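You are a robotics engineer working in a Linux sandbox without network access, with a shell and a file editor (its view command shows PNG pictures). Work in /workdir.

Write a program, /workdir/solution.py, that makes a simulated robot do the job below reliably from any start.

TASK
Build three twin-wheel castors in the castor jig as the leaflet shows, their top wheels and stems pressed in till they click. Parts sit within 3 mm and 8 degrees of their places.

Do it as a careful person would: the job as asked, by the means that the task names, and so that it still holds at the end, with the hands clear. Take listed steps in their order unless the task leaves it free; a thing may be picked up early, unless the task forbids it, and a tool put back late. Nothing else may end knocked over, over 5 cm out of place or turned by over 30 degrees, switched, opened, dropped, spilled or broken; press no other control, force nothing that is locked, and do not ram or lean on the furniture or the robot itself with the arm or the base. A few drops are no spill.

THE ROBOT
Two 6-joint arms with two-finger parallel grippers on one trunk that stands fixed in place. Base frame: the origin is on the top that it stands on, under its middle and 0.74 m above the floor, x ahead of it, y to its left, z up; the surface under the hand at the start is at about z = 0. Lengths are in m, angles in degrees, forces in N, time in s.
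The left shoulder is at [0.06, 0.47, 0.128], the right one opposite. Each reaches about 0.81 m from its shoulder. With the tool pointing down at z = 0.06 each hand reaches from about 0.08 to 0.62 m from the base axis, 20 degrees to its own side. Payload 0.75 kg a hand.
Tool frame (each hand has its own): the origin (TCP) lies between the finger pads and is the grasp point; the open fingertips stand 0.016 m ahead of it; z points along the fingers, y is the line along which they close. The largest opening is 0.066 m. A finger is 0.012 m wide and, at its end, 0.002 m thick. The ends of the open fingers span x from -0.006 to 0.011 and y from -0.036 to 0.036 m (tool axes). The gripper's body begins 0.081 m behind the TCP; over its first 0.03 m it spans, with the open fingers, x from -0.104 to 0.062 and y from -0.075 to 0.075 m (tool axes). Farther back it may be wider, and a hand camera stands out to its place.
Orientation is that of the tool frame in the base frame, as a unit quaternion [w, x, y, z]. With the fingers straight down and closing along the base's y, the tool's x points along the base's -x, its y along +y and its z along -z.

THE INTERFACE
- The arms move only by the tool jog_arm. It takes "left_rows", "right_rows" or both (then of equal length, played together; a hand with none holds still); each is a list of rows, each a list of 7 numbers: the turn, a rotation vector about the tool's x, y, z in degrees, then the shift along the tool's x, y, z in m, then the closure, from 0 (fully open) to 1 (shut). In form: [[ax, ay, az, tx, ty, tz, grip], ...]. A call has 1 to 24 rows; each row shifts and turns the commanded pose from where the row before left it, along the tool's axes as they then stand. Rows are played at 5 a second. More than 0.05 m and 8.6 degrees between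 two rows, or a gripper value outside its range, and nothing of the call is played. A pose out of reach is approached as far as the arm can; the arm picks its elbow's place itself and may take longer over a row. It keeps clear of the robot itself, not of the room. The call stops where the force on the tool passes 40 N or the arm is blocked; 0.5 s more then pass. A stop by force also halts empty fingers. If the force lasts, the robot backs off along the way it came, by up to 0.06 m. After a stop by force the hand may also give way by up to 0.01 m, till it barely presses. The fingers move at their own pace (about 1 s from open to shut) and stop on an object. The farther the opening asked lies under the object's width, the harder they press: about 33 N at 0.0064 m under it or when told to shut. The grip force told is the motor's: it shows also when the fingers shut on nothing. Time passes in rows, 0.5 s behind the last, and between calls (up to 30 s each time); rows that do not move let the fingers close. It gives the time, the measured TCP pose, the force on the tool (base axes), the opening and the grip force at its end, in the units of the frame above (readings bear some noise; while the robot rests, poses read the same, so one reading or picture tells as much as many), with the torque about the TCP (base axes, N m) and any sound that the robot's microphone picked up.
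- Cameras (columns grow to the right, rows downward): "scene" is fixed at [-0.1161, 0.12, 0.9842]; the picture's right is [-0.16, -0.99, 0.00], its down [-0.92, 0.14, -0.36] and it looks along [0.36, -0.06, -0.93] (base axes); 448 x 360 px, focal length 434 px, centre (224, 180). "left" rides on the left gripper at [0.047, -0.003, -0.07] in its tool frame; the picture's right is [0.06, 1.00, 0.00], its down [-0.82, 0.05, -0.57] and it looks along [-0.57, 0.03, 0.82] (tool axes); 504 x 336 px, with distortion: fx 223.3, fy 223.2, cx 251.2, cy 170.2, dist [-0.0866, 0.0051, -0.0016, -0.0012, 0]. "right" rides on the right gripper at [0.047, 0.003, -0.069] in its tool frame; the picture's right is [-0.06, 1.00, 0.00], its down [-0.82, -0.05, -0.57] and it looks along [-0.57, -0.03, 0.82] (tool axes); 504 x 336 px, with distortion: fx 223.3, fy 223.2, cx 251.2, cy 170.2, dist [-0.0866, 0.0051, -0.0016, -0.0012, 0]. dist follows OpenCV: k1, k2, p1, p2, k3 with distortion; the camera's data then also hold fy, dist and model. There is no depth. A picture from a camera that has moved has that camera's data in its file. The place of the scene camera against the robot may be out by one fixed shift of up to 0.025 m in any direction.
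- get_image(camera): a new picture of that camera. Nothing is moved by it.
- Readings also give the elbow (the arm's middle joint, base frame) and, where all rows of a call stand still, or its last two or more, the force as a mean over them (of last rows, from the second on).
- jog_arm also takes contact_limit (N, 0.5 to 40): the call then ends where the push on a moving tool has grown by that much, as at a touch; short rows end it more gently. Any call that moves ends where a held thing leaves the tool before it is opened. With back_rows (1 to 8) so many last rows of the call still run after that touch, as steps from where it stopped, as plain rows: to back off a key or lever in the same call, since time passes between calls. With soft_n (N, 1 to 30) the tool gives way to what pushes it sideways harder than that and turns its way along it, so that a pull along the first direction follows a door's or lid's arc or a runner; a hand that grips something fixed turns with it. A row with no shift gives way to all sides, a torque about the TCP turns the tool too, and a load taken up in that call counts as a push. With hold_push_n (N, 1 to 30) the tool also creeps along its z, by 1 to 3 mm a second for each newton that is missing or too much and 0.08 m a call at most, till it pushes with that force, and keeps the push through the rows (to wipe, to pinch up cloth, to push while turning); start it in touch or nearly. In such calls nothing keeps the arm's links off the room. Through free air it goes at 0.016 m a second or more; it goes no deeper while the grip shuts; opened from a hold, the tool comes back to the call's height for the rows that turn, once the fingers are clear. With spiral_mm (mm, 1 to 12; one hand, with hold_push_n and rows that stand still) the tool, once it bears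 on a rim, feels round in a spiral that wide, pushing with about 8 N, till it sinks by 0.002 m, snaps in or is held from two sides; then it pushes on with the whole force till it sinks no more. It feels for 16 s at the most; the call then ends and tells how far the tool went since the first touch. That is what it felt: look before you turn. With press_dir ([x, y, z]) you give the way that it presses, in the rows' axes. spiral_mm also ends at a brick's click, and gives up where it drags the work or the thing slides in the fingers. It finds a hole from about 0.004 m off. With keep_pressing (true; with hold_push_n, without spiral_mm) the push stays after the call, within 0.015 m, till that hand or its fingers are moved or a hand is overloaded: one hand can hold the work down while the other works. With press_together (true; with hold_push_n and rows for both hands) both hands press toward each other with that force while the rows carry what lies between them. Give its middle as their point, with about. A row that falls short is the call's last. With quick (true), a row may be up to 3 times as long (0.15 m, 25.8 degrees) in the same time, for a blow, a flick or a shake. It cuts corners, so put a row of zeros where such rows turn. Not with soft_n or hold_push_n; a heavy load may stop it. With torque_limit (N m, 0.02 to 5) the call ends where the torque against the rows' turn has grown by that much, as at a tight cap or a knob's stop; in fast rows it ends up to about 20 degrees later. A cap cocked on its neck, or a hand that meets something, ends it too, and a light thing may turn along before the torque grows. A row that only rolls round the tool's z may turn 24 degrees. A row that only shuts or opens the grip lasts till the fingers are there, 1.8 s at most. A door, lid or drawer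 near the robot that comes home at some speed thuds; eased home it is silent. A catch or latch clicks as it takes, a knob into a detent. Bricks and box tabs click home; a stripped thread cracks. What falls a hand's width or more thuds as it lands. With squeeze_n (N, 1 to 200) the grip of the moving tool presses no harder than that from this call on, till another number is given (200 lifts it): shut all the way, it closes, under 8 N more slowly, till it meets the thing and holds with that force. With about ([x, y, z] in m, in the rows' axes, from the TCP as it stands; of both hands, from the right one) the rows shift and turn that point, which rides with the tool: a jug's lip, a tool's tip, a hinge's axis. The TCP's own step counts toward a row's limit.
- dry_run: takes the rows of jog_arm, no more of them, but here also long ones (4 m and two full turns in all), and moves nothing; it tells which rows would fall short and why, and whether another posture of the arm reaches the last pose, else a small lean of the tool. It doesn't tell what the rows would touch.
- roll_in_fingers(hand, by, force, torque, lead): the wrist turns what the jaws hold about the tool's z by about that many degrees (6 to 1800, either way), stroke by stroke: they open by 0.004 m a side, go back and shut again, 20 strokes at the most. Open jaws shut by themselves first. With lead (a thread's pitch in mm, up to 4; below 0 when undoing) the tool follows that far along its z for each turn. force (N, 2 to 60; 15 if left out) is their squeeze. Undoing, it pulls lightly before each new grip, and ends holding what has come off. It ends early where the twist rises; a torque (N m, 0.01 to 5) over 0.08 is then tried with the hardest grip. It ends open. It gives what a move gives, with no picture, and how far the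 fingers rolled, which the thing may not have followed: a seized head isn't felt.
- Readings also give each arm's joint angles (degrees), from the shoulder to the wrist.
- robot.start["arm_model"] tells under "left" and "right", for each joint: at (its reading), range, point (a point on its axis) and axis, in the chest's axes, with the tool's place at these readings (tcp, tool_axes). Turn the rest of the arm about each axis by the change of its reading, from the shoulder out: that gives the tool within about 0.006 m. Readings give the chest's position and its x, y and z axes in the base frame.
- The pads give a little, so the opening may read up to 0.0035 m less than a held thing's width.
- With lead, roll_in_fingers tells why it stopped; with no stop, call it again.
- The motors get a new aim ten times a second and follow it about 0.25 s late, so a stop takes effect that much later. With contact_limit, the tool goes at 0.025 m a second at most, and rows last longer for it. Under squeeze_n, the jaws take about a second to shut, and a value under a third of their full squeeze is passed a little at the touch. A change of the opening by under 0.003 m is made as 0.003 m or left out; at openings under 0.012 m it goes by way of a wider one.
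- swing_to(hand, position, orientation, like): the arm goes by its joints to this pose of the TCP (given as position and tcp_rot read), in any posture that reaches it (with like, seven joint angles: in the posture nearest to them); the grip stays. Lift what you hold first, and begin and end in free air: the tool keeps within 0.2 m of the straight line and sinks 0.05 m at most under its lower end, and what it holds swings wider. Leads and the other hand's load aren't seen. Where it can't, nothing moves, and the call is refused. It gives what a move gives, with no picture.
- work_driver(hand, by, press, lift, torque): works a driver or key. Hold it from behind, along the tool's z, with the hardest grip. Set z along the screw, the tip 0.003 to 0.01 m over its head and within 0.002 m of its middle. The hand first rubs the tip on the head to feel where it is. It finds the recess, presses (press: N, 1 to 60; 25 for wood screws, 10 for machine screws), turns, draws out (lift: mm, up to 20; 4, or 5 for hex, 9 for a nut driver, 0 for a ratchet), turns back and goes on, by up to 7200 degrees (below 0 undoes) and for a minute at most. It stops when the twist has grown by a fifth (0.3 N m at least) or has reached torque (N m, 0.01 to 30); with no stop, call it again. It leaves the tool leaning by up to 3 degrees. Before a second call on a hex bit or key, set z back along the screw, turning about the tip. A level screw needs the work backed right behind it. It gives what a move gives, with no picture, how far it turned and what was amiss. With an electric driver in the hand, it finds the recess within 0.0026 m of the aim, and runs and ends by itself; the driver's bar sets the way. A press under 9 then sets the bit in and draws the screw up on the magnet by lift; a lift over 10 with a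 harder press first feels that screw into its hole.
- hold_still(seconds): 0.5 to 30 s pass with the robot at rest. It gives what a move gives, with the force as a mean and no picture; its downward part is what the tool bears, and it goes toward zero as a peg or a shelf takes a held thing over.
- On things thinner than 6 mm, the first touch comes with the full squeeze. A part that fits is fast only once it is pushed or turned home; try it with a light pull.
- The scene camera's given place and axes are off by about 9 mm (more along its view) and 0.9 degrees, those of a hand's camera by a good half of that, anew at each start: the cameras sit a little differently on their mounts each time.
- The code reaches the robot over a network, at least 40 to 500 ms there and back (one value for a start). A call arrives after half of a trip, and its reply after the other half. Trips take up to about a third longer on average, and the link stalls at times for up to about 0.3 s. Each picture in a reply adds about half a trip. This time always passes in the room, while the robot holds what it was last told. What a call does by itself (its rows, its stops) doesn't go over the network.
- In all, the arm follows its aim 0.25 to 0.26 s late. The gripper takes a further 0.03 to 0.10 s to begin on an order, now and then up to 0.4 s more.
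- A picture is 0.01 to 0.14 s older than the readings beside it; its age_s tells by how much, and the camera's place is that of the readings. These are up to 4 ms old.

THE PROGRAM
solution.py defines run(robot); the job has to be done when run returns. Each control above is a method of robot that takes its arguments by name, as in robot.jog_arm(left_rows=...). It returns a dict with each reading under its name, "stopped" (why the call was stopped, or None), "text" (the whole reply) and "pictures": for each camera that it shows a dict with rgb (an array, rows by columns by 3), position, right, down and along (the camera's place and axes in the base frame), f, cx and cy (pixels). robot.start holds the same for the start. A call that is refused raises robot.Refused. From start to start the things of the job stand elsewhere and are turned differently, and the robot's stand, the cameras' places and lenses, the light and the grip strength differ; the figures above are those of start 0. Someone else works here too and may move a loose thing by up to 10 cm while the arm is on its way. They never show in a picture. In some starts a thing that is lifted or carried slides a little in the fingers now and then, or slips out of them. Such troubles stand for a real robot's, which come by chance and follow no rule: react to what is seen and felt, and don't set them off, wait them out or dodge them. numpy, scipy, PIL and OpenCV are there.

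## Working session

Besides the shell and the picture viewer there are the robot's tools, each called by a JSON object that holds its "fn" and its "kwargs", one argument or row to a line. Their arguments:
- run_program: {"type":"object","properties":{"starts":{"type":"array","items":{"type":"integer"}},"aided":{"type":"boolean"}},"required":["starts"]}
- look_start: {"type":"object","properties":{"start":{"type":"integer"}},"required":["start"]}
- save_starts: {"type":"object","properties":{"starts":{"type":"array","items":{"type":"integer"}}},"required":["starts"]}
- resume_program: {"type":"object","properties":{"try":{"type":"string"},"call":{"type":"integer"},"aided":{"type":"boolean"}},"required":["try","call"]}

Start 0 reads:
time_s: 0.0
left_position: [0.3125, 0.1655, 0.2575]
left_tcp_rot: [-0.007, 0.002, 1.0, 0.008]
left_wrist_force: [-0.1, -0.4, 0.0]
left_torque: [0.04, -0.02, -0.01]
left_grip_width: 0.066
left_grasp_force: 0.2
left_joint angles: [50.3, 8.3, 0.0, 73.8, 0.1, 99.1, 50.1]
left_elbow: [0.1259, 0.3909, 0.416]
right_position: [0.3225, -0.1432, 0.2508]
right_tcp_rot: [-0.006, -0.004, 1.0, -0.008]
right_wrist_force: [0.2, -0.9, -0.8]
right_torque: [0.02, -0.02, 0.01]
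right_grip_width: 0.066
right_grasp_force: 0.1
right_joint angles: [51.2, 13.2, 0.0, 68.4, 0.1, 99.6, 50.7]
right_elbow: [0.1391, -0.3712, 0.4068]
chest position: [-0.0001, -0.0, 0.1282]
chest axes: [[1.0, -0.0002, 0.0], [0.0002, 1.0, 0.0], [0.0, 0.0, 1.0]]
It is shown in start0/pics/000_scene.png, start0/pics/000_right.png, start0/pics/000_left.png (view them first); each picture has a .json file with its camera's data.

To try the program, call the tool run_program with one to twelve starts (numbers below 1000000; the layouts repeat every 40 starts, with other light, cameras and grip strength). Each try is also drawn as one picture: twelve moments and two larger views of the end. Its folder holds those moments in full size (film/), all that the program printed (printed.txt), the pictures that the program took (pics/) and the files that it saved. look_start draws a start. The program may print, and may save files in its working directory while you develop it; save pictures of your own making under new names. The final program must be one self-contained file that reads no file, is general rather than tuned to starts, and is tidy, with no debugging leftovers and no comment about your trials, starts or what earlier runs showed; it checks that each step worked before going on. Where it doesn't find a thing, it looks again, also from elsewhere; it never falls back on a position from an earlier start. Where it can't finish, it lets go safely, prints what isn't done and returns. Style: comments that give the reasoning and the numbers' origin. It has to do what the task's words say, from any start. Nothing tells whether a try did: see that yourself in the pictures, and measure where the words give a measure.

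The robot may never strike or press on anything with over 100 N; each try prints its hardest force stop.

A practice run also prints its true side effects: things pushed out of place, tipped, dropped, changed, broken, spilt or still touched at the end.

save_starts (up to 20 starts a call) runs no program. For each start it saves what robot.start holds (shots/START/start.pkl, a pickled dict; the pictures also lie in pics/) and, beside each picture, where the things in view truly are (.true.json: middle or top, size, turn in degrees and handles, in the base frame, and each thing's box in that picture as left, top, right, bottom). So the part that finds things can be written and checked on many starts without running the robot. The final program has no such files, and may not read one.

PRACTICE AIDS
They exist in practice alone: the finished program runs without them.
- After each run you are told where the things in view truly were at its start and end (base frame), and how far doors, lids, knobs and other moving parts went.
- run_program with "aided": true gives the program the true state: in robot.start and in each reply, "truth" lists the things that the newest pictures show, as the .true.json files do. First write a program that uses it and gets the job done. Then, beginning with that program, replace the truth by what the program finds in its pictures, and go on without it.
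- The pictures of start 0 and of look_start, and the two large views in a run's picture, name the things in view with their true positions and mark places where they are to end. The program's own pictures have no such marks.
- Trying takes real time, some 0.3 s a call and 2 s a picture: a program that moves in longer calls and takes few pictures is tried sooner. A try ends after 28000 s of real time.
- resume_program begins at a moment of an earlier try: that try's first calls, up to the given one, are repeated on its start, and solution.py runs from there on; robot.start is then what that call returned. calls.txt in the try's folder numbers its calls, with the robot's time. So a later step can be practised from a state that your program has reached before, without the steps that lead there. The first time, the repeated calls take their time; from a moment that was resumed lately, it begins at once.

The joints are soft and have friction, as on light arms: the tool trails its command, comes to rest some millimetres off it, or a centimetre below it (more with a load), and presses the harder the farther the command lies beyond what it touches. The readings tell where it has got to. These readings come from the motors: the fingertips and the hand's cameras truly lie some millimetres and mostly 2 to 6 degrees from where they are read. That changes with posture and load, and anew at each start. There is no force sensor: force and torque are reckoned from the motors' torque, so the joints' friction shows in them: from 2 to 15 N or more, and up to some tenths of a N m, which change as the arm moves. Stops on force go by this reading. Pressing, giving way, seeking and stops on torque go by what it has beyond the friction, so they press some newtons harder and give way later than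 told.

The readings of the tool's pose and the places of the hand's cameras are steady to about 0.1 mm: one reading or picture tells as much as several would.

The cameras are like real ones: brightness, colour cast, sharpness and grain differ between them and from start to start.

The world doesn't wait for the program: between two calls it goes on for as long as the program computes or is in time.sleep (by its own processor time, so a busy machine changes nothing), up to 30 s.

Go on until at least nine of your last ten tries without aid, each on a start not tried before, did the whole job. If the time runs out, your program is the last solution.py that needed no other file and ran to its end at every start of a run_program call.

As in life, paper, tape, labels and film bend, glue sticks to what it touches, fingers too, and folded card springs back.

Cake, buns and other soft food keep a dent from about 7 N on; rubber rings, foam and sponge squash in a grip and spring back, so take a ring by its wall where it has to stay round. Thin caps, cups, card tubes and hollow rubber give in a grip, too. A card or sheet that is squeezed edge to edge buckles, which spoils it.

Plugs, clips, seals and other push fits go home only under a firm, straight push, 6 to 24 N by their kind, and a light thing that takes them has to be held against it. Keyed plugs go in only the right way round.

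```bash
cd /workdir && ls -laR . | head -50 && cat start0/pics/*.json; nproc; free -g; python3 -c "import cv2, scipy, numpy; print(cv2.__version__, scipy.__version__, numpy.__version__)"
```

```text
.:
total 16
drwxr-xr-x  4 agent agent 4096 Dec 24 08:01 .
drwxr-xr-x 22 root  root  4096 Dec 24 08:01 ..
drwxr-xr-x  2 agent agent 4096 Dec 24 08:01 pics
drwxr-xr-x  3 agent agent 4096 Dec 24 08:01 start0

./pics:
total 8
drwxr-xr-x 2 agent agent 4096 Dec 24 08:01 .
drwxr-xr-x 4 agent agent 4096 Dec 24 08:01 ..

./start0:
total 12
drwxr-xr-x 3 agent agent 4096 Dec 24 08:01 .
drwxr-xr-x 4 agent agent 4096 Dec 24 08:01 ..
drwxr-xr-x 2 agent agent 4096 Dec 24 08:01 pics

./start0/pics:
total 776
drwxr-xr-x 2 agent agent   4096 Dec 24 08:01 .
drwxr-xr-x 3 agent agent   4096 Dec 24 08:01 ..
-rw-r--r-- 1 agent agent    277 Jan  1  1970 000_left.json
-rw-r--r-- 1 agent agent 255232 Jan  1  1970 000_left.png
-rw-r--r-- 1 agent agent    281 Jan  1  1970 000_right.json
-rw-r--r-- 1 agent agent 242243 Jan  1  1970 000_right.png
-rw-r--r-- 1 agent agent    198 Jan  1  1970 000_scene.json
-rw-r--r-- 1 agent agent 269400 Jan  1  1970 000_scene.png
{"position": [0.2666, 0.1623, 0.3283], "right": [-0.0576, 0.9982, 0.0188], "down": [0.8242, 0.0369, 0.5651], "along": [0.5634, 0.048, -0.8247], "f": 223.3, "cx": 251.2, "cy": 170.2, "fy": 223.2, "dist": [-0.0866, 0.0051, -0.0016, -0.0012, 0], "model": "radial", "age_s": 0.047}{"position": [0.2762, -0.1397, 0.3205], "right": [0.0503, 0.9986, -0.0141], "down": [0.8233, -0.0335, 0.5666], "along": [0.5654, -0.0401, -0.8239], "f": 223.3, "cx": 251.2, "cy": 170.2, "fy": 223.2, "dist": [-0.0866, 0.0051, -0.0016, -0.0012, 0], "model": "radial", "age_s": 0.037}{"position": [-0.1161, 0.12, 0.9842], "right": [-0.1553, -0.9879, 0.0], "down": [-0.9216, 0.1449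, -0.3602], "along": [0.3558, -0.0559, -0.9329], "f": 434.5, "cx": 224.0, "cy": 180.0, "age_s": 0.045}2
               total        used        free      shared  buff/cache   available
Mem:               3           0           3           0           0           3
Swap:              0           0           0
4.12.0 1.16.1 2.3.5
```

View /workdir/start0/pics/000_scene.png

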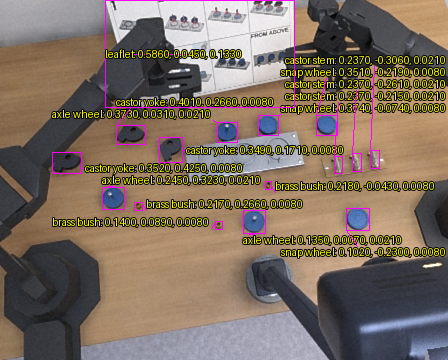

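View /workdir/start0/pics/000_right.png

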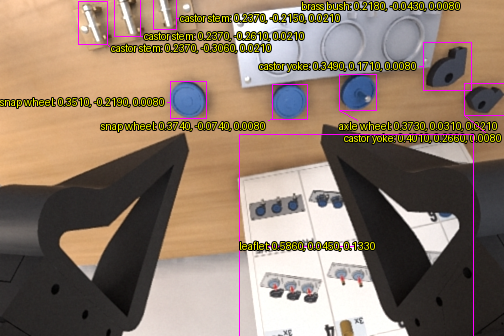

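View /workdir/start0/pics/000_left.png

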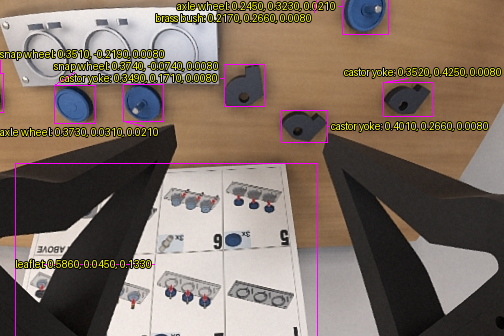

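{"fn": "save_starts", "kwargs": {
  "starts": [0,1,2,3,4,5,6,7,8,9,10,11,12,13,14,15,16,17,18,19]
}}

```text
shots/0: start.pkl, pics/000_scene.true.json, pics/000_right.true.json, pics/000_left.true.json
shots/1: start.pkl, pics/000_scene.true.json, pics/000_right.true.json, pics/000_left.true.json
shots/2: start.pkl, pics/000_scene.true.json, pics/000_right.true.json, pics/000_left.true.json
shots/3: start.pkl, pics/000_scene.true.json, pics/000_right.true.json, pics/000_left.true.json
shots/4: start.pkl, pics/000_scene.true.json, pics/000_right.true.json, pics/000_left.true.json
shots/5: start.pkl, pics/000_scene.true.json, pics/000_right.true.json, pics/000_left.true.json
shots/6: start.pkl, pics/000_scene.true.json, pics/000_right.true.json, pics/000_left.true.json
shots/7: start.pkl, pics/000_scene.true.json, pics/000_right.true.json, pics/000_left.true.json
shots/8: start.pkl, pics/000_scene.true.json, pics/000_right.true.json, pics/000_left.true.json
shots/9: start.pkl, pics/000_scene.true.json, pics/000_right.true.json, pics/000_left.true.json
shots/10: start.pkl, pics/000_scene.true.json, pics/000_right.true.json, pics/000_left.true.json
shots/11: start.pkl, pics/000_scene.true.json, pics/000_right.true.json, pics/000_left.true.json
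shots/12: start.pkl, pics/000_scene.true.json, pics/000_right.true.json, pics/000_left.true.json
shots/13: start.pkl, pics/000_scene.true.json, pics/000_right.true.json, pics/000_left.true.json
shots/14: start.pkl, pics/000_scene.true.json, pics/000_right.true.json, pics/000_left.true.json
shots/15: start.pkl, pics/000_scene.true.json, pics/000_right.true.json, pics/000_left.true.json
shots/16: start.pkl, pics/000_scene.true.json, pics/000_right.true.json, pics/000_left.true.json
shots/17: start.pkl, pics/000_scene.true.json, pics/000_right.true.json, pics/000_left.true.json
shots/18: start.pkl, pics/000_scene.true.json, pics/000_right.true.json, pics/000_left.true.json
shots/19: start.pkl, pics/000_scene.true.json, pics/000_right.true.json, pics/000_left.true.json
```

{"fn": "look_start", "kwargs": {
  "start": 1
}}

```text
time_s: 0.0
left_position: [0.2916, 0.3006, 0.2838]
left_tcp_rot: [-0.007, 0.002, 1.0, 0.005]
left_wrist_force: [-0.8, 0.7, 0.2]
left_torque: [-0.06, -0.02, 0.02]
left_grip_width: 0.066
left_grasp_force: 0.1
left_joint angles: [36.2, -12.2, 0.0, 92.7, 0.0, 100.6, 36.0]
left_elbow: [0.056, 0.4729, 0.434]
right_position: [0.2862, -0.0002, 0.2187]
right_tcp_rot: [-0.006, -0.004, 1.0, -0.01]
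right_wrist_force: [0.4, -0.4, -0.6]
right_torque: [0.03, -0.03, -0.02]
right_grip_width: 0.066
right_grasp_force: 0.1
right_joint angles: [64.3, 42.7, 0.0, 25.8, 0.1, 112.9, 63.7]
right_elbow: [0.167, -0.2472, 0.3082]
chest position: [-0.0, -0.0001, 0.1281]
chest axes: [[1.0, -0.0002, 0.0], [0.0002, 1.0, 0.0], [0.0, 0.0, 1.0]]
pictures: runs/002_start1/pics/000_scene.png, runs/002_start1/pics/000_right.png, runs/002_start1/pics/000_left.png
```

```bash
cd /workdir && cat shots/0/pics/000_scene.true.json; echo; python3 -c "
import pickle
d=pickle.load(open('shots/0/start.pkl','rb'))
for k,v in d.items():
    if k=='pictures':
        for c,p in v.items():
            print(c,{kk:(vv if kk!='rgb' else (type(vv),getattr(vv,'shape',None))) for kk,vv in p.items()})
    else: print(k,v)
"; ls shots/0/pics
```

```text
{"time_s": 0.0, "things": [{"name": "axle wheel", "centre": [0.135, 0.007, 0.021], "size": [0.05, 0.05, 0.042], "yaw": -167.0, "tilt": 0, "foot_top_z": [0.0, 0.042], "box": [243, 210, 265, 233]}, {"name": "brass bush", "centre": [0.218, -0.043, 0.008], "size": [0.014, 0.014, 0.017], "yaw": 101.0, "tilt": 0, "foot_top_z": [0.0, 0.017], "box": [265, 181, 271, 189]}, {"name": "castor yoke", "centre": [0.349, 0.171, 0.008], "size": [0.056, 0.016, 0.05], "yaw": -78.0, "tilt": 90, "foot_top_z": [0.0, 0.016], "box": [159, 137, 182, 162]}, {"name": "axle wheel", "centre": [0.373, 0.031, 0.021], "size": [0.05, 0.05, 0.042], "yaw": -169.0, "tilt": 0, "foot_top_z": [0.0, 0.042], "box": [217, 122, 237, 142]}, {"name": "brass bush", "centre": [0.14, 0.089, 0.008], "size": [0.014, 0.014, 0.017], "yaw": 93.0, "tilt": 0, "foot_top_z": [0.0, 0.017], "box": [215, 221, 222, 229]}, {"name": "castor yoke", "centre": [0.401, 0.266, 0.008], "size": [0.056, 0.016, 0.05], "yaw": -125.0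, "tilt": 90, "foot_top_z": [0.0, 0.016], "box": [116, 125, 145, 144]}, {"name": "axle wheel", "centre": [0.245, 0.323, 0.021], "size": [0.05, 0.05, 0.042], "yaw": 21.0, "tilt": 0, "foot_top_z": [0.0, 0.042], "box": [102, 187, 124, 209]}, {"name": "brass bush", "centre": [0.217, 0.266, 0.008], "size": [0.014, 0.014, 0.017], "yaw": 86.0, "tilt": 0, "foot_top_z": [0.0, 0.017], "box": [134, 202, 142, 210]}, {"name": "castor yoke", "centre": [0.352, 0.425, 0.008], "size": [0.056, 0.016, 0.05], "yaw": -111.0, "tilt": 90, "foot_top_z": [0.0, 0.016], "box": [52, 152, 81, 173]}, {"name": "snap wheel", "centre": [0.374, -0.074, 0.008], "size": [0.05, 0.05, 0.015], "yaw": 71.0, "tilt": 0, "foot_top_z": [0.0, 0.015], "box": [258, 115, 278, 135]}, {"name": "castor stem", "centre": [0.237, -0.215, 0.021], "size": [0.016, 0.016, 0.042], "yaw": -90.0, "tilt": 90, "foot_top_z": [0.012, 0.03], "box": [334, 156, 342, 173]}, {"name": "snap wheel", "centre": [0.102, -0.23, 0.008], "size": [0.05, 0.05, 0.015], "yaw": 166.0, "tilt": 0, "foot_top_z": [0.0, 0.015], "box": [346, 208, 369, 230]}, {"name": "castor stem", "centre": [0.237, -0.261, 0.021], "size": [0.016, 0.016, 0.042], "yaw": -90.0, "tilt": 90, "foot_top_z": [0.012, 0.03], "box": [352, 153, 361, 171]}, {"name": "snap wheel", "centre": [0.351, -0.219, 0.008], "size": [0.05, 0.05, 0.015], "yaw": -122.0, "tilt": 0, "foot_top_z": [0.0, 0.015], "box": [316, 115, 337, 135]}, {"name": "castor stem", "centre": [0.237, -0.306, 0.021], "size": [0.016, 0.016, 0.042], "yaw": -90.0, "tilt": 90, "foot_top_z": [0.012, 0.03], "box": [370, 150, 379, 168]}, {"name": "leaflet", "centre": [0.586, 0.045, 0.133], "size": [0.42, 0.193, 0.265], "yaw": -86.0, "tilt": 0, "foot_top_z": [0.0, 0.265], "box": [105, 0, 294, 107]}]}
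stopped None
text time_s: 0.0
left_position: [0.3125, 0.1655, 0.2575]
left_tcp_rot: [-0.007, 0.002, 1.0, 0.008]
left_wrist_force: [-0.1, -0.4, 0.0]
left_torque: [0.04, -0.02, -0.01]
left_grip_width: 0.066
left_grasp_force: 0.2
left_joint angles: [50.3, 8.3, 0.0, 73.8, 0.1, 99.1, 50.1]
left_elbow: [0.1259, 0.3909, 0.416]
right_position: [0.3225, -0.1432, 0.2508]
right_tcp_rot: [-0.006, -0.004, 1.0, -0.008]
right_wrist_force: [0.2, -0.9, -0.8]
right_torque: [0.02, -0.02, 0.01]
right_grip_width: 0.066
right_grasp_force: 0.1
right_joint angles: [51.2, 13.2, 0.0, 68.4, 0.1, 99.6, 50.7]
right_elbow: [0.1391, -0.3712, 0.4068]
chest position: [-0.0001, -0.0, 0.1282]
chest axes: [[1.0, -0.0002, 0.0], [0.0002, 1.0, 0.0], [0.0, 0.0, 1.0]]
time_s 0.0
left_position [0.3125, 0.1655, 0.2575]
left_tcp_rot [-0.007, 0.002, 1.0, 0.008]
left_wrist_force [-0.1, -0.4, 0.0]
left_torque [0.04, -0.02, -0.01]
left_grip_width 0.066
left_grasp_force 0.2
left_joint angles [50.3, 8.3, 0.0, 73.8, 0.1, 99.1, 50.1]
left_elbow [0.1259, 0.3909, 0.416]
right_position [0.3225, -0.1432, 0.2508]
right_tcp_rot [-0.006, -0.004, 1.0, -0.008]
right_wrist_force [0.2, -0.9, -0.8]
right_torque [0.02, -0.02, 0.01]
right_grip_width 0.066
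right_grasp_force 0.1
right_joint angles [51.2, 13.2, 0.0, 68.4, 0.1, 99.6, 50.7]
right_elbow [0.1391, -0.3712, 0.4068]
chest position [-0.0001, -0.0, 0.1282]
chest axes [[1.0, -0.0002, 0.0], [0.0002, 1.0, 0.0], [0.0, 0.0, 1.0]]
scene {'position': array([-0.1161,  0.12  ,  0.9842]), 'right': array([-0.1553, -0.9879,  0.    ]), 'down': array([-0.9216,  0.1449, -0.3602]), 'along': array([ 0.3558, -0.0559, -0.9329]), 'f': 434.5, 'cx': 224.0, 'cy': 180.0, 'age_s': 0.045, 'rgb': (<class 'numpy.ndarray'>, (360, 448, 3))}
right {'position': array([ 0.2762, -0.1397,  0.3205]), 'right': array([ 0.0503,  0.9986, -0.0141]), 'down': array([ 0.8233, -0.0335,  0.5666]), 'along': array([ 0.5654, -0.0401, -0.8239]), 'f': 223.3, 'cx': 251.2, 'cy': 170.2, 'fy': 223.2, 'dist': array([-0.0866,  0.0051, -0.0016, -0.0012,  0.    ]), 'model': 'radial', 'age_s': 0.037, 'rgb': (<class 'numpy.ndarray'>, (336, 504, 3))}
left {'position': array([0.2666, 0.1623, 0.3283]), 'right': array([-0.0576,  0.9982,  0.0188]), 'down': array([0.8242, 0.0369, 0.5651]), 'along': array([ 0.5634,  0.048 , -0.8247]), 'f': 223.3, 'cx': 251.2, 'cy': 170.2, 'fy': 223.2, 'dist': array([-0.0866,  0.0051, -0.0016, -0.0012,  0.    ]), 'model': 'radial', 'age_s': 0.047, 'rgb': (<class 'numpy.ndarray'>, (336, 504, 3))}
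arm_model {'left': {'at': [50.29, 8.35, 0.0, 73.82, 0.09, 99.09, 50.08], 'range': [[-175.0, 175.0], [-104.0, 70.0], [0.0, 0.0], [2.0, 178.0], [-175.0, 175.0], [-105.0, 126.0], [-175.0, 175.0]], 'point': [[0.06, 0.47, -0.048], [0.06, 0.47, 0.0], [0.06, 0.47, 0.0], [0.1255, 0.3912, 0.2882], [0.2521, 0.2387, 0.3155], [0.3154, 0.1625, 0.3291], [0.3138, 0.1642, 0.2244]], 'axis': [[0.0, 0.0, -1.0], [0.7693, 0.6389, 0.0], [0.0, 0.0, 0.0], [0.7693, 0.6389, 0.0], [-0.633, 0.7621, -0.1362], [0.7694, 0.6388, -0.0016], [0.0152, -0.0159, 0.9998]], 'slides': [False, False, False, False, False, False, False], 'tcp': [0.3124, 0.1657, 0.1294], 'tool_axes': [[-0.9999, 0.0029, 0.0145], [0.0031, 0.9999, 0.0158], [-0.0144, 0.0159, -0.9998]]}, 'right': {'at': [51.21, 13.19, 0.0, 68.38, 0.05, 99.59, 50.7], 'range': [[-175.0, 175.0], [-104.0, 70.0], [0.0, 0.0], [2.0, 178.0], [-175.0, 175.0], [-105.0, 126.0], [-175.0, 175.0]], 'point': [[0.06, -0.47, -0.048], [0.06, -0.47, 0.0], [0.06, -0.47, 0.0], [0.1392, -0.3714, 0.2785], [0.2631, -0.2172, 0.3078], [0.3251, -0.1401, 0.3225], [0.3237, -0.1417, 0.2178]], 'axis': [[0.0, 0.0, 1.0], [-0.7795, 0.6264, 0.0], [0.0, 0.0, 0.0], [-0.7795, 0.6264, 0.0], [0.6196, 0.7711, 0.1466], [-0.7796, 0.6263, 0.0009], [-0.0134, -0.0153, -0.9998]], 'slides': [False, False, False, False, False, False, False], 'tcp': [0.3225, -0.1432, 0.1228], 'tool_axes': [[-0.9999, -0.0083, 0.0127], [-0.0085, 0.9998, -0.0152], [-0.0126, -0.0153, -0.9998]]}}
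000_left.json
000_left.png
000_left.true.json
000_right.json
000_right.png
000_right.true.json
000_scene.json
000_scene.png
000_scene.true.json
```

{"fn": "save_starts", "kwargs": {
  "starts": [20,21,22,23,24,25,26,27,28,29,30,31,32,33,34,35,36,37,38,39]
}}

```text
shots/20: start.pkl, pics/000_scene.true.json, pics/000_right.true.json, pics/000_left.true.json
shots/21: start.pkl, pics/000_scene.true.json, pics/000_right.true.json, pics/000_left.true.json
shots/22: start.pkl, pics/000_scene.true.json, pics/000_right.true.json, pics/000_left.true.json
shots/23: start.pkl, pics/000_scene.true.json, pics/000_right.true.json, pics/000_left.true.json
shots/24: start.pkl, pics/000_scene.true.json, pics/000_right.true.json, pics/000_left.true.json
shots/25: start.pkl, pics/000_scene.true.json, pics/000_right.true.json, pics/000_left.true.json
shots/26: start.pkl, pics/000_scene.true.json, pics/000_right.true.json, pics/000_left.true.json
shots/27: start.pkl, pics/000_scene.true.json, pics/000_right.true.json, pics/000_left.true.json
shots/28: start.pkl, pics/000_scene.true.json, pics/000_right.true.json, pics/000_left.true.json
shots/29: start.pkl, pics/000_scene.true.json, pics/000_right.true.json, pics/000_left.true.json
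shots/30: start.pkl, pics/000_scene.true.json, pics/000_right.true.json, pics/000_left.true.json
shots/31: start.pkl, pics/000_scene.true.json, pics/000_right.true.json, pics/000_left.true.json
shots/32: start.pkl, pics/000_scene.true.json, pics/000_right.true.json, pics/000_left.true.json
shots/33: start.pkl, pics/000_scene.true.json, pics/000_right.true.json, pics/000_left.true.json
shots/34: start.pkl, pics/000_scene.true.json, pics/000_right.true.json, pics/000_left.true.json
shots/35: start.pkl, pics/000_scene.true.json, pics/000_right.true.json, pics/000_left.true.json
shots/36: start.pkl, pics/000_scene.true.json, pics/000_right.true.json, pics/000_left.true.json
shots/37: start.pkl, pics/000_scene.true.json, pics/000_right.true.json, pics/000_left.true.json
shots/38: start.pkl, pics/000_scene.true.json, pics/000_right.true.json, pics/000_left.true.json
shots/39: start.pkl, pics/000_scene.true.json, pics/000_right.true.json, pics/000_left.true.json
```

```bash
cd /workdir && mkdir -p v && cat > mont.py <<'E'
import sys,cv2,numpy as np,pickle
def mont(ims,cols,out,scale=1):
    ims=[cv2.resize(i,None,fx=scale,fy=scale,interpolation=cv2.INTER_CUBIC) if scale!=1 else i for i in ims]
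    h=max(i.shape[0] for i in ims);w=max(i.shape[1] for i in ims)
    rows=(len(ims)+cols-1)//cols
    M=np.zeros((rows*h,cols*w,3),np.uint8)
    for k,i in enumerate(ims):
        M[k//cols*h:k//cols*h+i.shape[0],k%cols*w:k%cols*w+i.shape[1]]=i
    cv2.imwrite(out,M[:,:,::-1])
def shot(n): return pickle.load(open(f'shots/{n}/start.pkl','rb'))
E
python3 -c "
from mont import *
mont([shot(0)['pictures']['scene']['rgb']],1,'v/a.png',3)
mont([shot(i)['pictures']['scene']['rgb'] for i in range(1,13)],4,'v/b.png',1)
mont([np.rot90(shot(0)['pictures']['left']['rgb'],2).copy()],1,'v/c.png',3)
"
```

```text
(no output)
```

View /workdir/v/a.png

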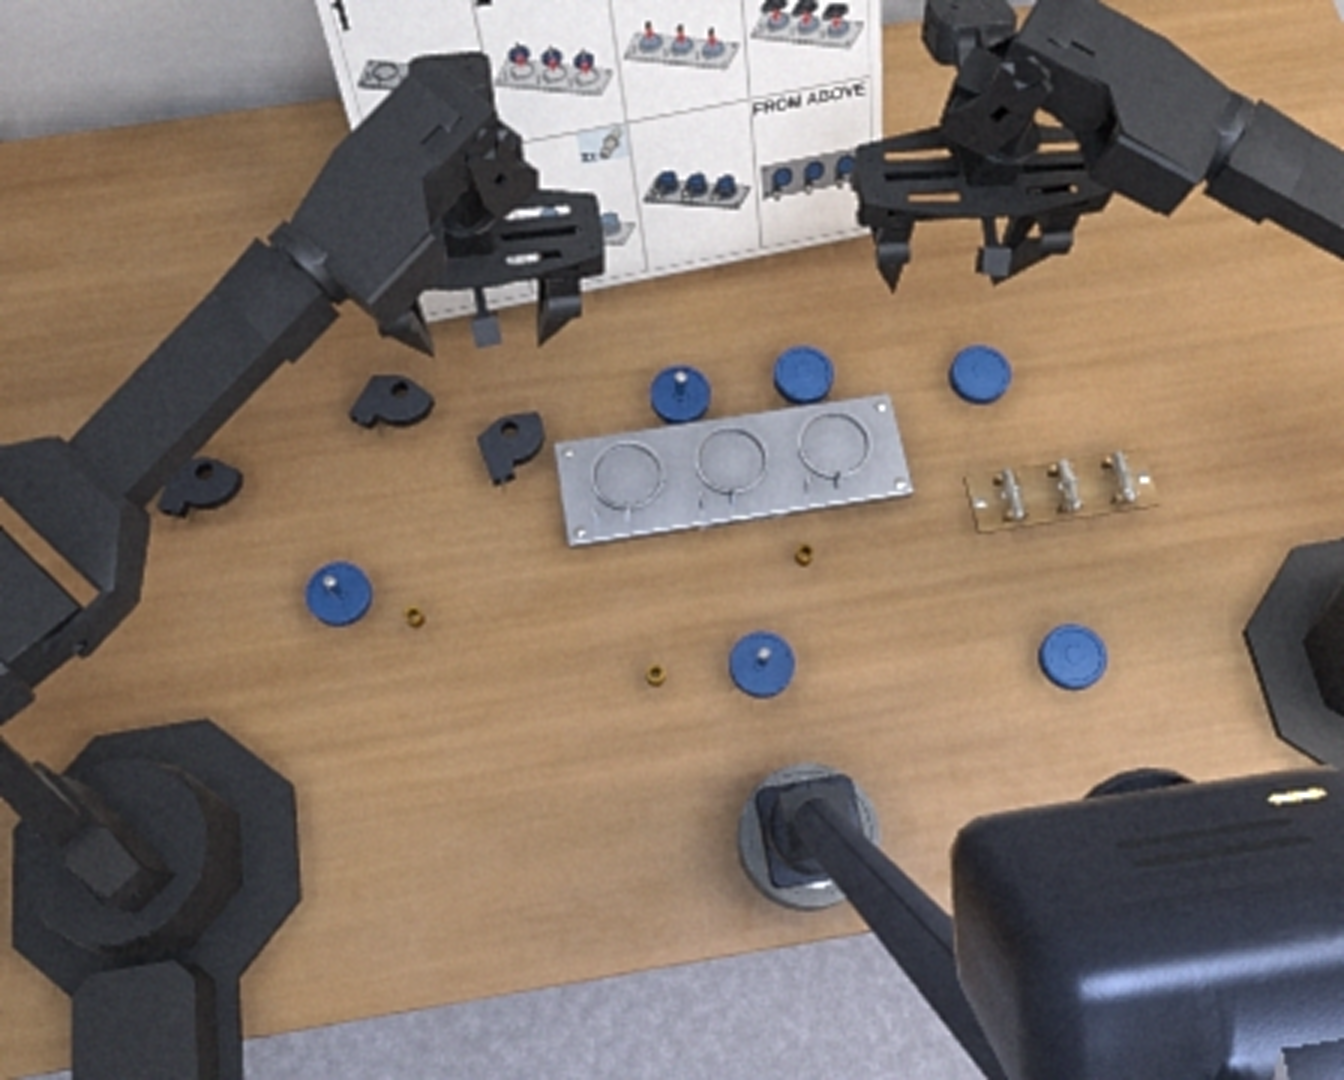

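View /workdir/v/b.png

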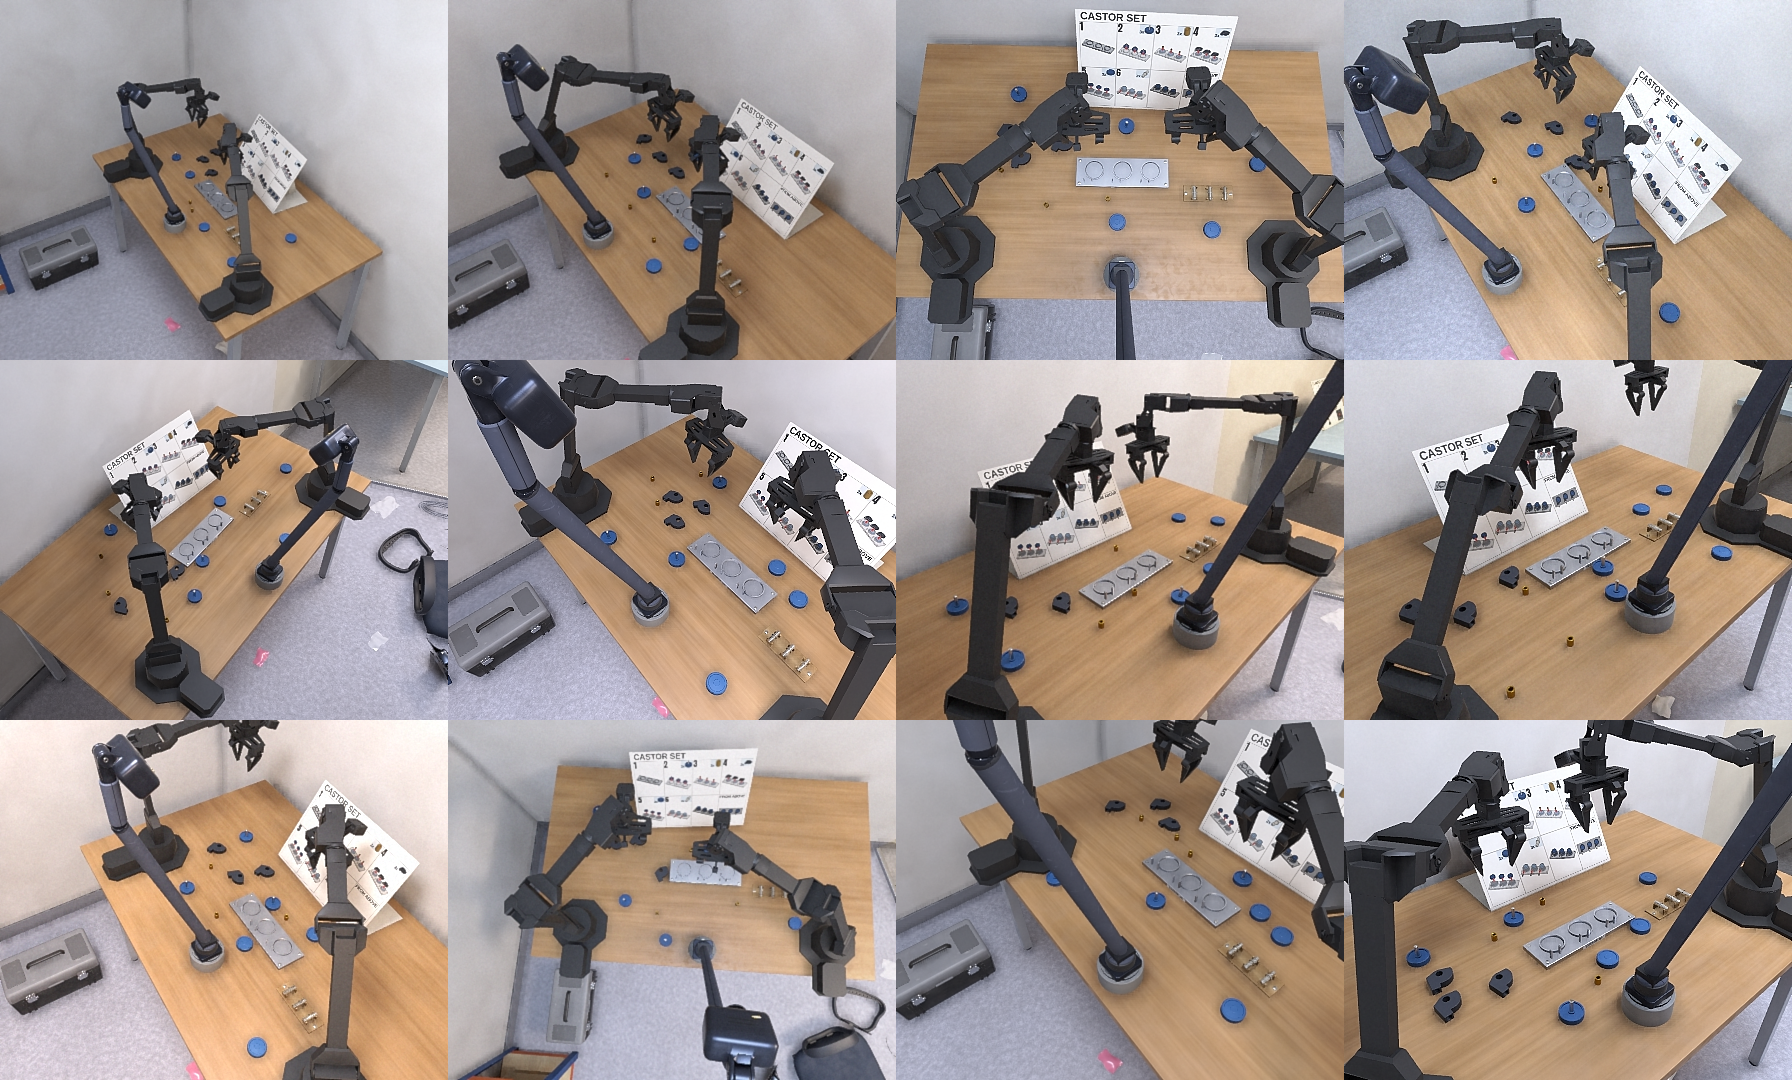

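View /workdir/v/c.png

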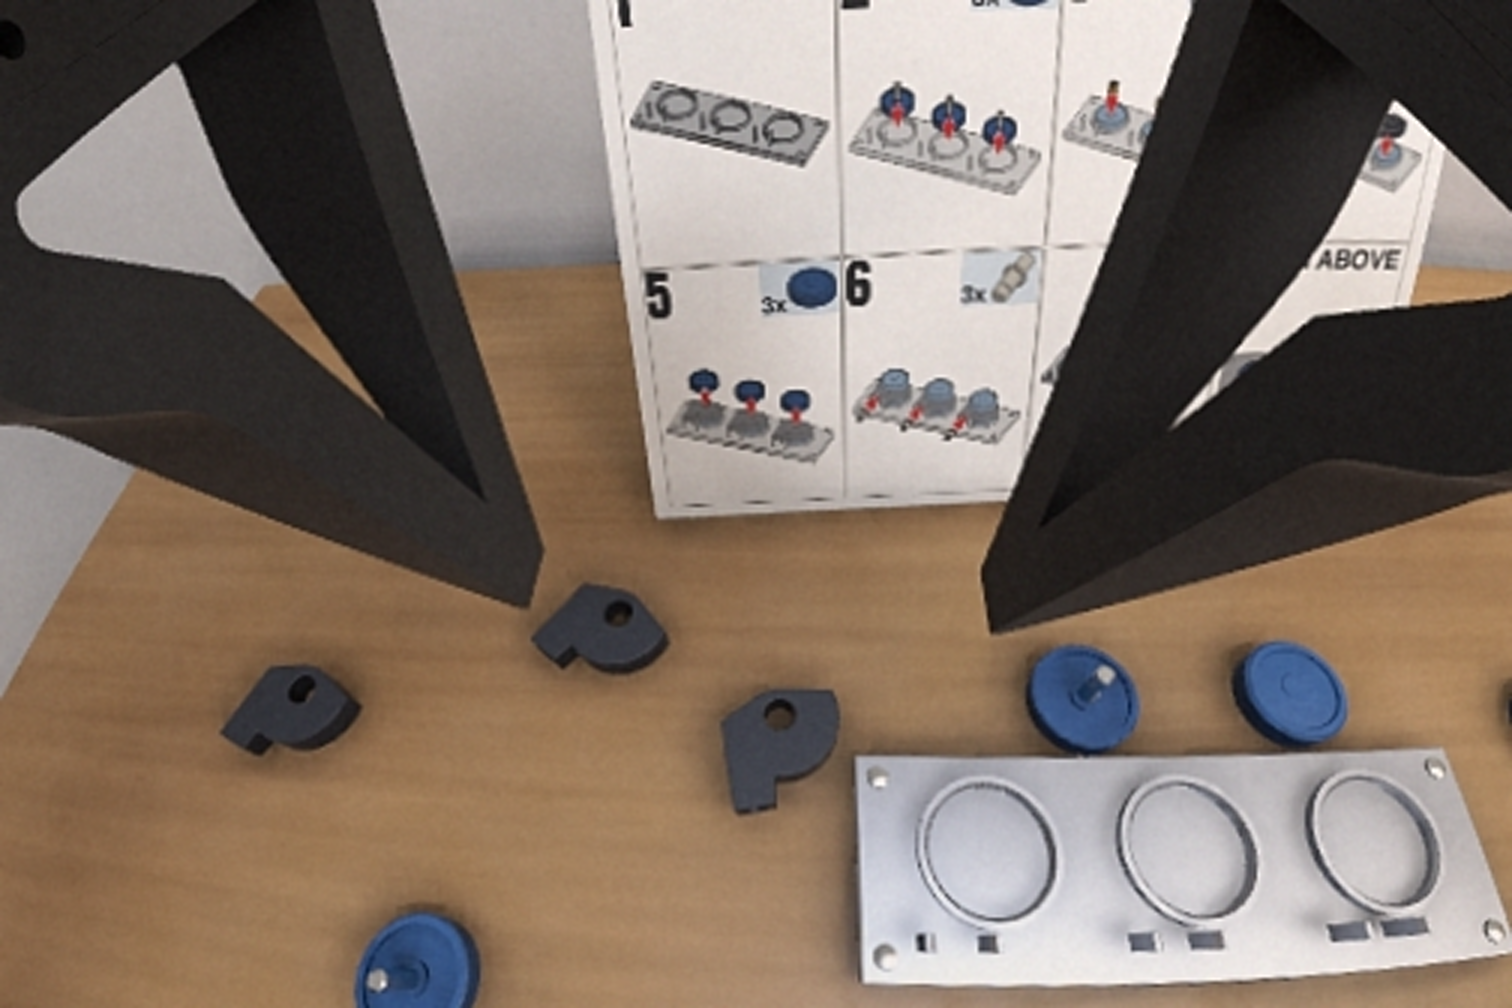

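```bash
cd /workdir && cat > lay.py <<'E'
import json,numpy as np
def truth(n):
    T={}
    for c in ['scene','left','right']:
        for t in json.load(open(f'shots/{n}/pics/000_{c}.true.json'))['things']:
            T[(t['name'],tuple(t['centre']))]=t
    return list(T.values())
if __name__=='__main__':
    import collections
    A=collections.defaultdict(list)
    for n in range(40):
        T=truth(n)
        c=collections.Counter(t['name'] for t in T)
        print(n,dict(c))
        for t in T: A[t['name']].append(t['centre']+[t['yaw'],t['tilt']]+t['size'])
    for k,v in A.items():
        v=np.array(v);print(k,len(v));print(v.min(0));print(v.max(0))
    import cv2
    im=np.full((800,1300,3),255,np.uint8)
    col={'axle wheel':(255,0,0),'brass bush':(0,180,255),'castor yoke':(0,0,0),'snap wheel':(255,200,0),'castor stem':(0,0,255),'leaflet':(0,200,0)}
    P=lambda x,y:(int(650-y*1000),int(750-x*1000))
    for g in np.arange(-.6,.8,.1):
        cv2.line(im,P(g,-.7),P(g,.7),(220,220,220));cv2.line(im,P(-.1,g),P(.8,g),(220,220,220))
    for k,v in A.items():
        for t in v:
            cv2.circle(im,P(t[0],t[1]),4,col.get(k,(255,0,255)),-1)
            if k in('castor yoke','castor stem','leaflet'):
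                cv2.line(im,P(t[0],t[1]),P(t[0]+.02*np.cos(np.radians(t[3])),t[1]+.02*np.sin(np.radians(t[3]))),col[k])
    for p in[(0,0),(.06,.47),(.06,-.47)]: cv2.circle(im,P(*p),40,(0,0,0),2)
    cv2.imwrite('v/a.png',im)
E
python3 lay.py; python3 -c "import matplotlib; print(matplotlib.__version__)"; pip list 2>/dev/null; which gcc g++ cc
```

```text
0 {'axle wheel': 3, 'brass bush': 3, 'castor yoke': 3, 'snap wheel': 3, 'castor stem': 3, 'leaflet': 1}
1 {'axle wheel': 3, 'brass bush': 1, 'castor yoke': 3, 'snap wheel': 3, 'castor stem': 3, 'leaflet': 1}
2 {'axle wheel': 3, 'castor yoke': 3, 'snap wheel': 3, 'castor stem': 3, 'leaflet': 1}
3 {'axle wheel': 3, 'brass bush': 2, 'castor yoke': 3, 'snap wheel': 3, 'castor stem': 3, 'leaflet': 1}
4 {'axle wheel': 3, 'brass bush': 2, 'castor yoke': 3, 'snap wheel': 3, 'castor stem': 3, 'leaflet': 1}
5 {'axle wheel': 3, 'brass bush': 2, 'castor yoke': 3, 'snap wheel': 3, 'castor stem': 3, 'leaflet': 1}
6 {'axle wheel': 3, 'brass bush': 2, 'castor yoke': 3, 'snap wheel': 3, 'castor stem': 3, 'leaflet': 1}
7 {'axle wheel': 3, 'brass bush': 3, 'castor yoke': 3, 'snap wheel': 3, 'castor stem': 3, 'leaflet': 1}
8 {'axle wheel': 3, 'brass bush': 3, 'castor yoke': 3, 'snap wheel': 3, 'castor stem': 3, 'leaflet': 1}
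9 {'axle wheel': 3, 'brass bush': 2, 'castor yoke': 3, 'snap wheel': 3, 'castor stem': 3, 'leaflet': 1}
10 {'axle wheel': 3, 'brass bush': 2, 'castor yoke': 3, 'snap wheel': 3, 'castor stem': 3, 'leaflet': 1}
11 {'axle wheel': 3, 'brass bush': 3, 'castor yoke': 3, 'snap wheel': 3, 'castor stem': 3, 'leaflet': 1}
12 {'axle wheel': 3, 'brass bush': 3, 'castor yoke': 3, 'snap wheel': 3, 'castor stem': 3, 'leaflet': 1}
13 {'axle wheel': 3, 'brass bush': 2, 'castor yoke': 3, 'snap wheel': 3, 'castor stem': 3, 'leaflet': 1}
14 {'axle wheel': 3, 'brass bush': 3, 'castor yoke': 3, 'snap wheel': 3, 'castor stem': 3, 'leaflet': 1}
15 {'axle wheel': 3, 'brass bush': 3, 'castor yoke': 3, 'snap wheel': 3, 'castor stem': 3, 'leaflet': 1}
16 {'axle wheel': 3, 'brass bush': 2, 'castor yoke': 3, 'snap wheel': 3, 'castor stem': 3, 'leaflet': 1}
17 {'axle wheel': 3, 'brass bush': 3, 'castor yoke': 3, 'snap wheel': 3, 'castor stem': 3, 'leaflet': 1}
18 {'axle wheel': 3, 'brass bush': 3, 'castor yoke': 3, 'snap wheel': 3, 'castor stem': 3, 'leaflet': 1}
19 {'axle wheel': 3, 'brass bush': 3, 'castor yoke': 3, 'snap wheel': 3, 'castor stem': 3, 'leaflet': 1}
20 {'axle wheel': 3, 'brass bush': 3, 'castor yoke': 3, 'snap wheel': 3, 'castor stem': 3, 'leaflet': 1}
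21 {'axle wheel': 3, 'brass bush': 3, 'castor yoke': 3, 'snap wheel': 3, 'castor stem': 3, 'leaflet': 1}
22 {'axle wheel': 3, 'brass bush': 1, 'castor yoke': 3, 'snap wheel': 3, 'castor stem': 3, 'leaflet': 1}
23 {'axle wheel': 3, 'brass bush': 3, 'castor yoke': 3, 'snap wheel': 3, 'castor stem': 3, 'leaflet': 1}
24 {'axle wheel': 3, 'brass bush': 3, 'castor yoke': 3, 'snap wheel': 3, 'castor stem': 3, 'leaflet': 1}
25 {'axle wheel': 3, 'brass bush': 3, 'castor yoke': 3, 'snap wheel': 3, 'castor stem': 3, 'leaflet': 1}
26 {'axle wheel': 3, 'brass bush': 3, 'castor yoke': 3, 'snap wheel': 3, 'castor stem': 3, 'leaflet': 1}
27 {'axle wheel': 3, 'brass bush': 3, 'castor yoke': 3, 'snap wheel': 3, 'castor stem': 3, 'leaflet': 1}
28 {'axle wheel': 3, 'brass bush': 3, 'castor yoke': 3, 'snap wheel': 3, 'castor stem': 3, 'leaflet': 1}
29 {'axle wheel': 3, 'castor yoke': 3, 'brass bush': 2, 'snap wheel': 3, 'castor stem': 3, 'leaflet': 1}
30 {'axle wheel': 3, 'brass bush': 3, 'castor yoke': 3, 'snap wheel': 3, 'castor stem': 2, 'leaflet': 1}
31 {'axle wheel': 3, 'brass bush': 3, 'castor yoke': 3, 'snap wheel': 3, 'castor stem': 3, 'leaflet': 1}
32 {'axle wheel': 3, 'brass bush': 3, 'castor yoke': 3, 'snap wheel': 3, 'castor stem': 3, 'leaflet': 1}
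33 {'axle wheel': 3, 'brass bush': 3, 'castor yoke': 3, 'snap wheel': 3, 'castor stem': 3, 'leaflet': 1}
34 {'axle wheel': 3, 'brass bush': 2, 'castor yoke': 3, 'snap wheel': 3, 'castor stem': 3, 'leaflet': 1}
35 {'axle wheel': 3, 'brass bush': 3, 'castor yoke': 3, 'snap wheel': 3, 'castor stem': 3, 'leaflet': 1}
36 {'axle wheel': 3, 'brass bush': 2, 'castor yoke': 3, 'snap wheel': 3, 'castor stem': 3, 'leaflet': 1}
37 {'axle wheel': 3, 'brass bush': 3, 'castor yoke': 3, 'snap wheel': 3, 'castor stem': 3, 'leaflet': 1}
38 {'axle wheel': 3, 'castor yoke': 3, 'brass bush': 1, 'snap wheel': 3, 'castor stem': 3, 'leaflet': 1}
39 {'axle wheel': 3, 'brass bush': 3, 'castor yoke': 3, 'snap wheel': 3, 'castor stem': 3, 'leaflet': 1}
axle wheel 120
[-6.00e-03 -1.79e-01  2.10e-02 -1.79e+02  0.00e+00  5.00e-02  5.00e-02
  4.20e-02]
[5.93e-01 5.49e-01 2.10e-02 1.80e+02 0.00e+00 5.00e-02 5.00e-02 4.20e-02]
brass bush 100
[ 2.40e-02 -2.04e-01  8.00e-03 -1.75e+02  0.00e+00  1.40e-02  1.40e-02
  1.70e-02]
[5.65e-01 5.17e-01 8.00e-03 1.78e+02 0.00e+00 1.40e-02 1.40e-02 1.70e-02]
castor yoke 120
[ 2.29e-01  3.60e-02  8.00e-03 -1.25e+02  9.00e+01  5.60e-02  1.60e-02
  5.00e-02]
[ 4.96e-01  5.02e-01  8.00e-03 -4.90e+01  9.00e+01  5.60e-02  1.60e-02
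  5.00e-02]
snap wheel 120
[-2.10e-02 -5.81e-01  8.00e-03 -1.80e+02  0.00e+00  5.00e-02  5.00e-02
  1.50e-02]
[5.09e-01 1.11e-01 8.00e-03 1.76e+02 0.00e+00 5.00e-02 5.00e-02 1.50e-02]
castor stem 119
[ 1.37e-01 -4.06e-01  2.10e-02 -9.00e+01  9.00e+01  1.60e-02  1.60e-02
  4.20e-02]
[ 2.37e-01 -1.14e-01  2.10e-02 -9.00e+01  9.00e+01  1.60e-02  1.60e-02
  4.20e-02]
leaflet 40
[  0.48   -0.17    0.133 -96.      0.      0.42    0.193   0.265]
[  0.609   0.163   0.133 -78.      0.      0.42    0.193   0.265]Traceback (most recent call last):
  File "<string>", line 1, in <module>
    import matplotlib; print(matplotlib.__version__)
    ^^^^^^^^^^^^^^^^^
ModuleNotFoundError: No module named 'matplotlib'
which: no gcc in (/usr/local/sbin:/usr/local/bin:/usr/sbin:/usr/bin:/sbin:/bin)
which: no g++ in (/usr/local/sbin:/usr/local/bin:/usr/sbin:/usr/bin:/sbin:/bin)
which: no cc in (/usr/local/sbin:/usr/local/bin:/usr/sbin:/usr/bin:/sbin:/bin)
```

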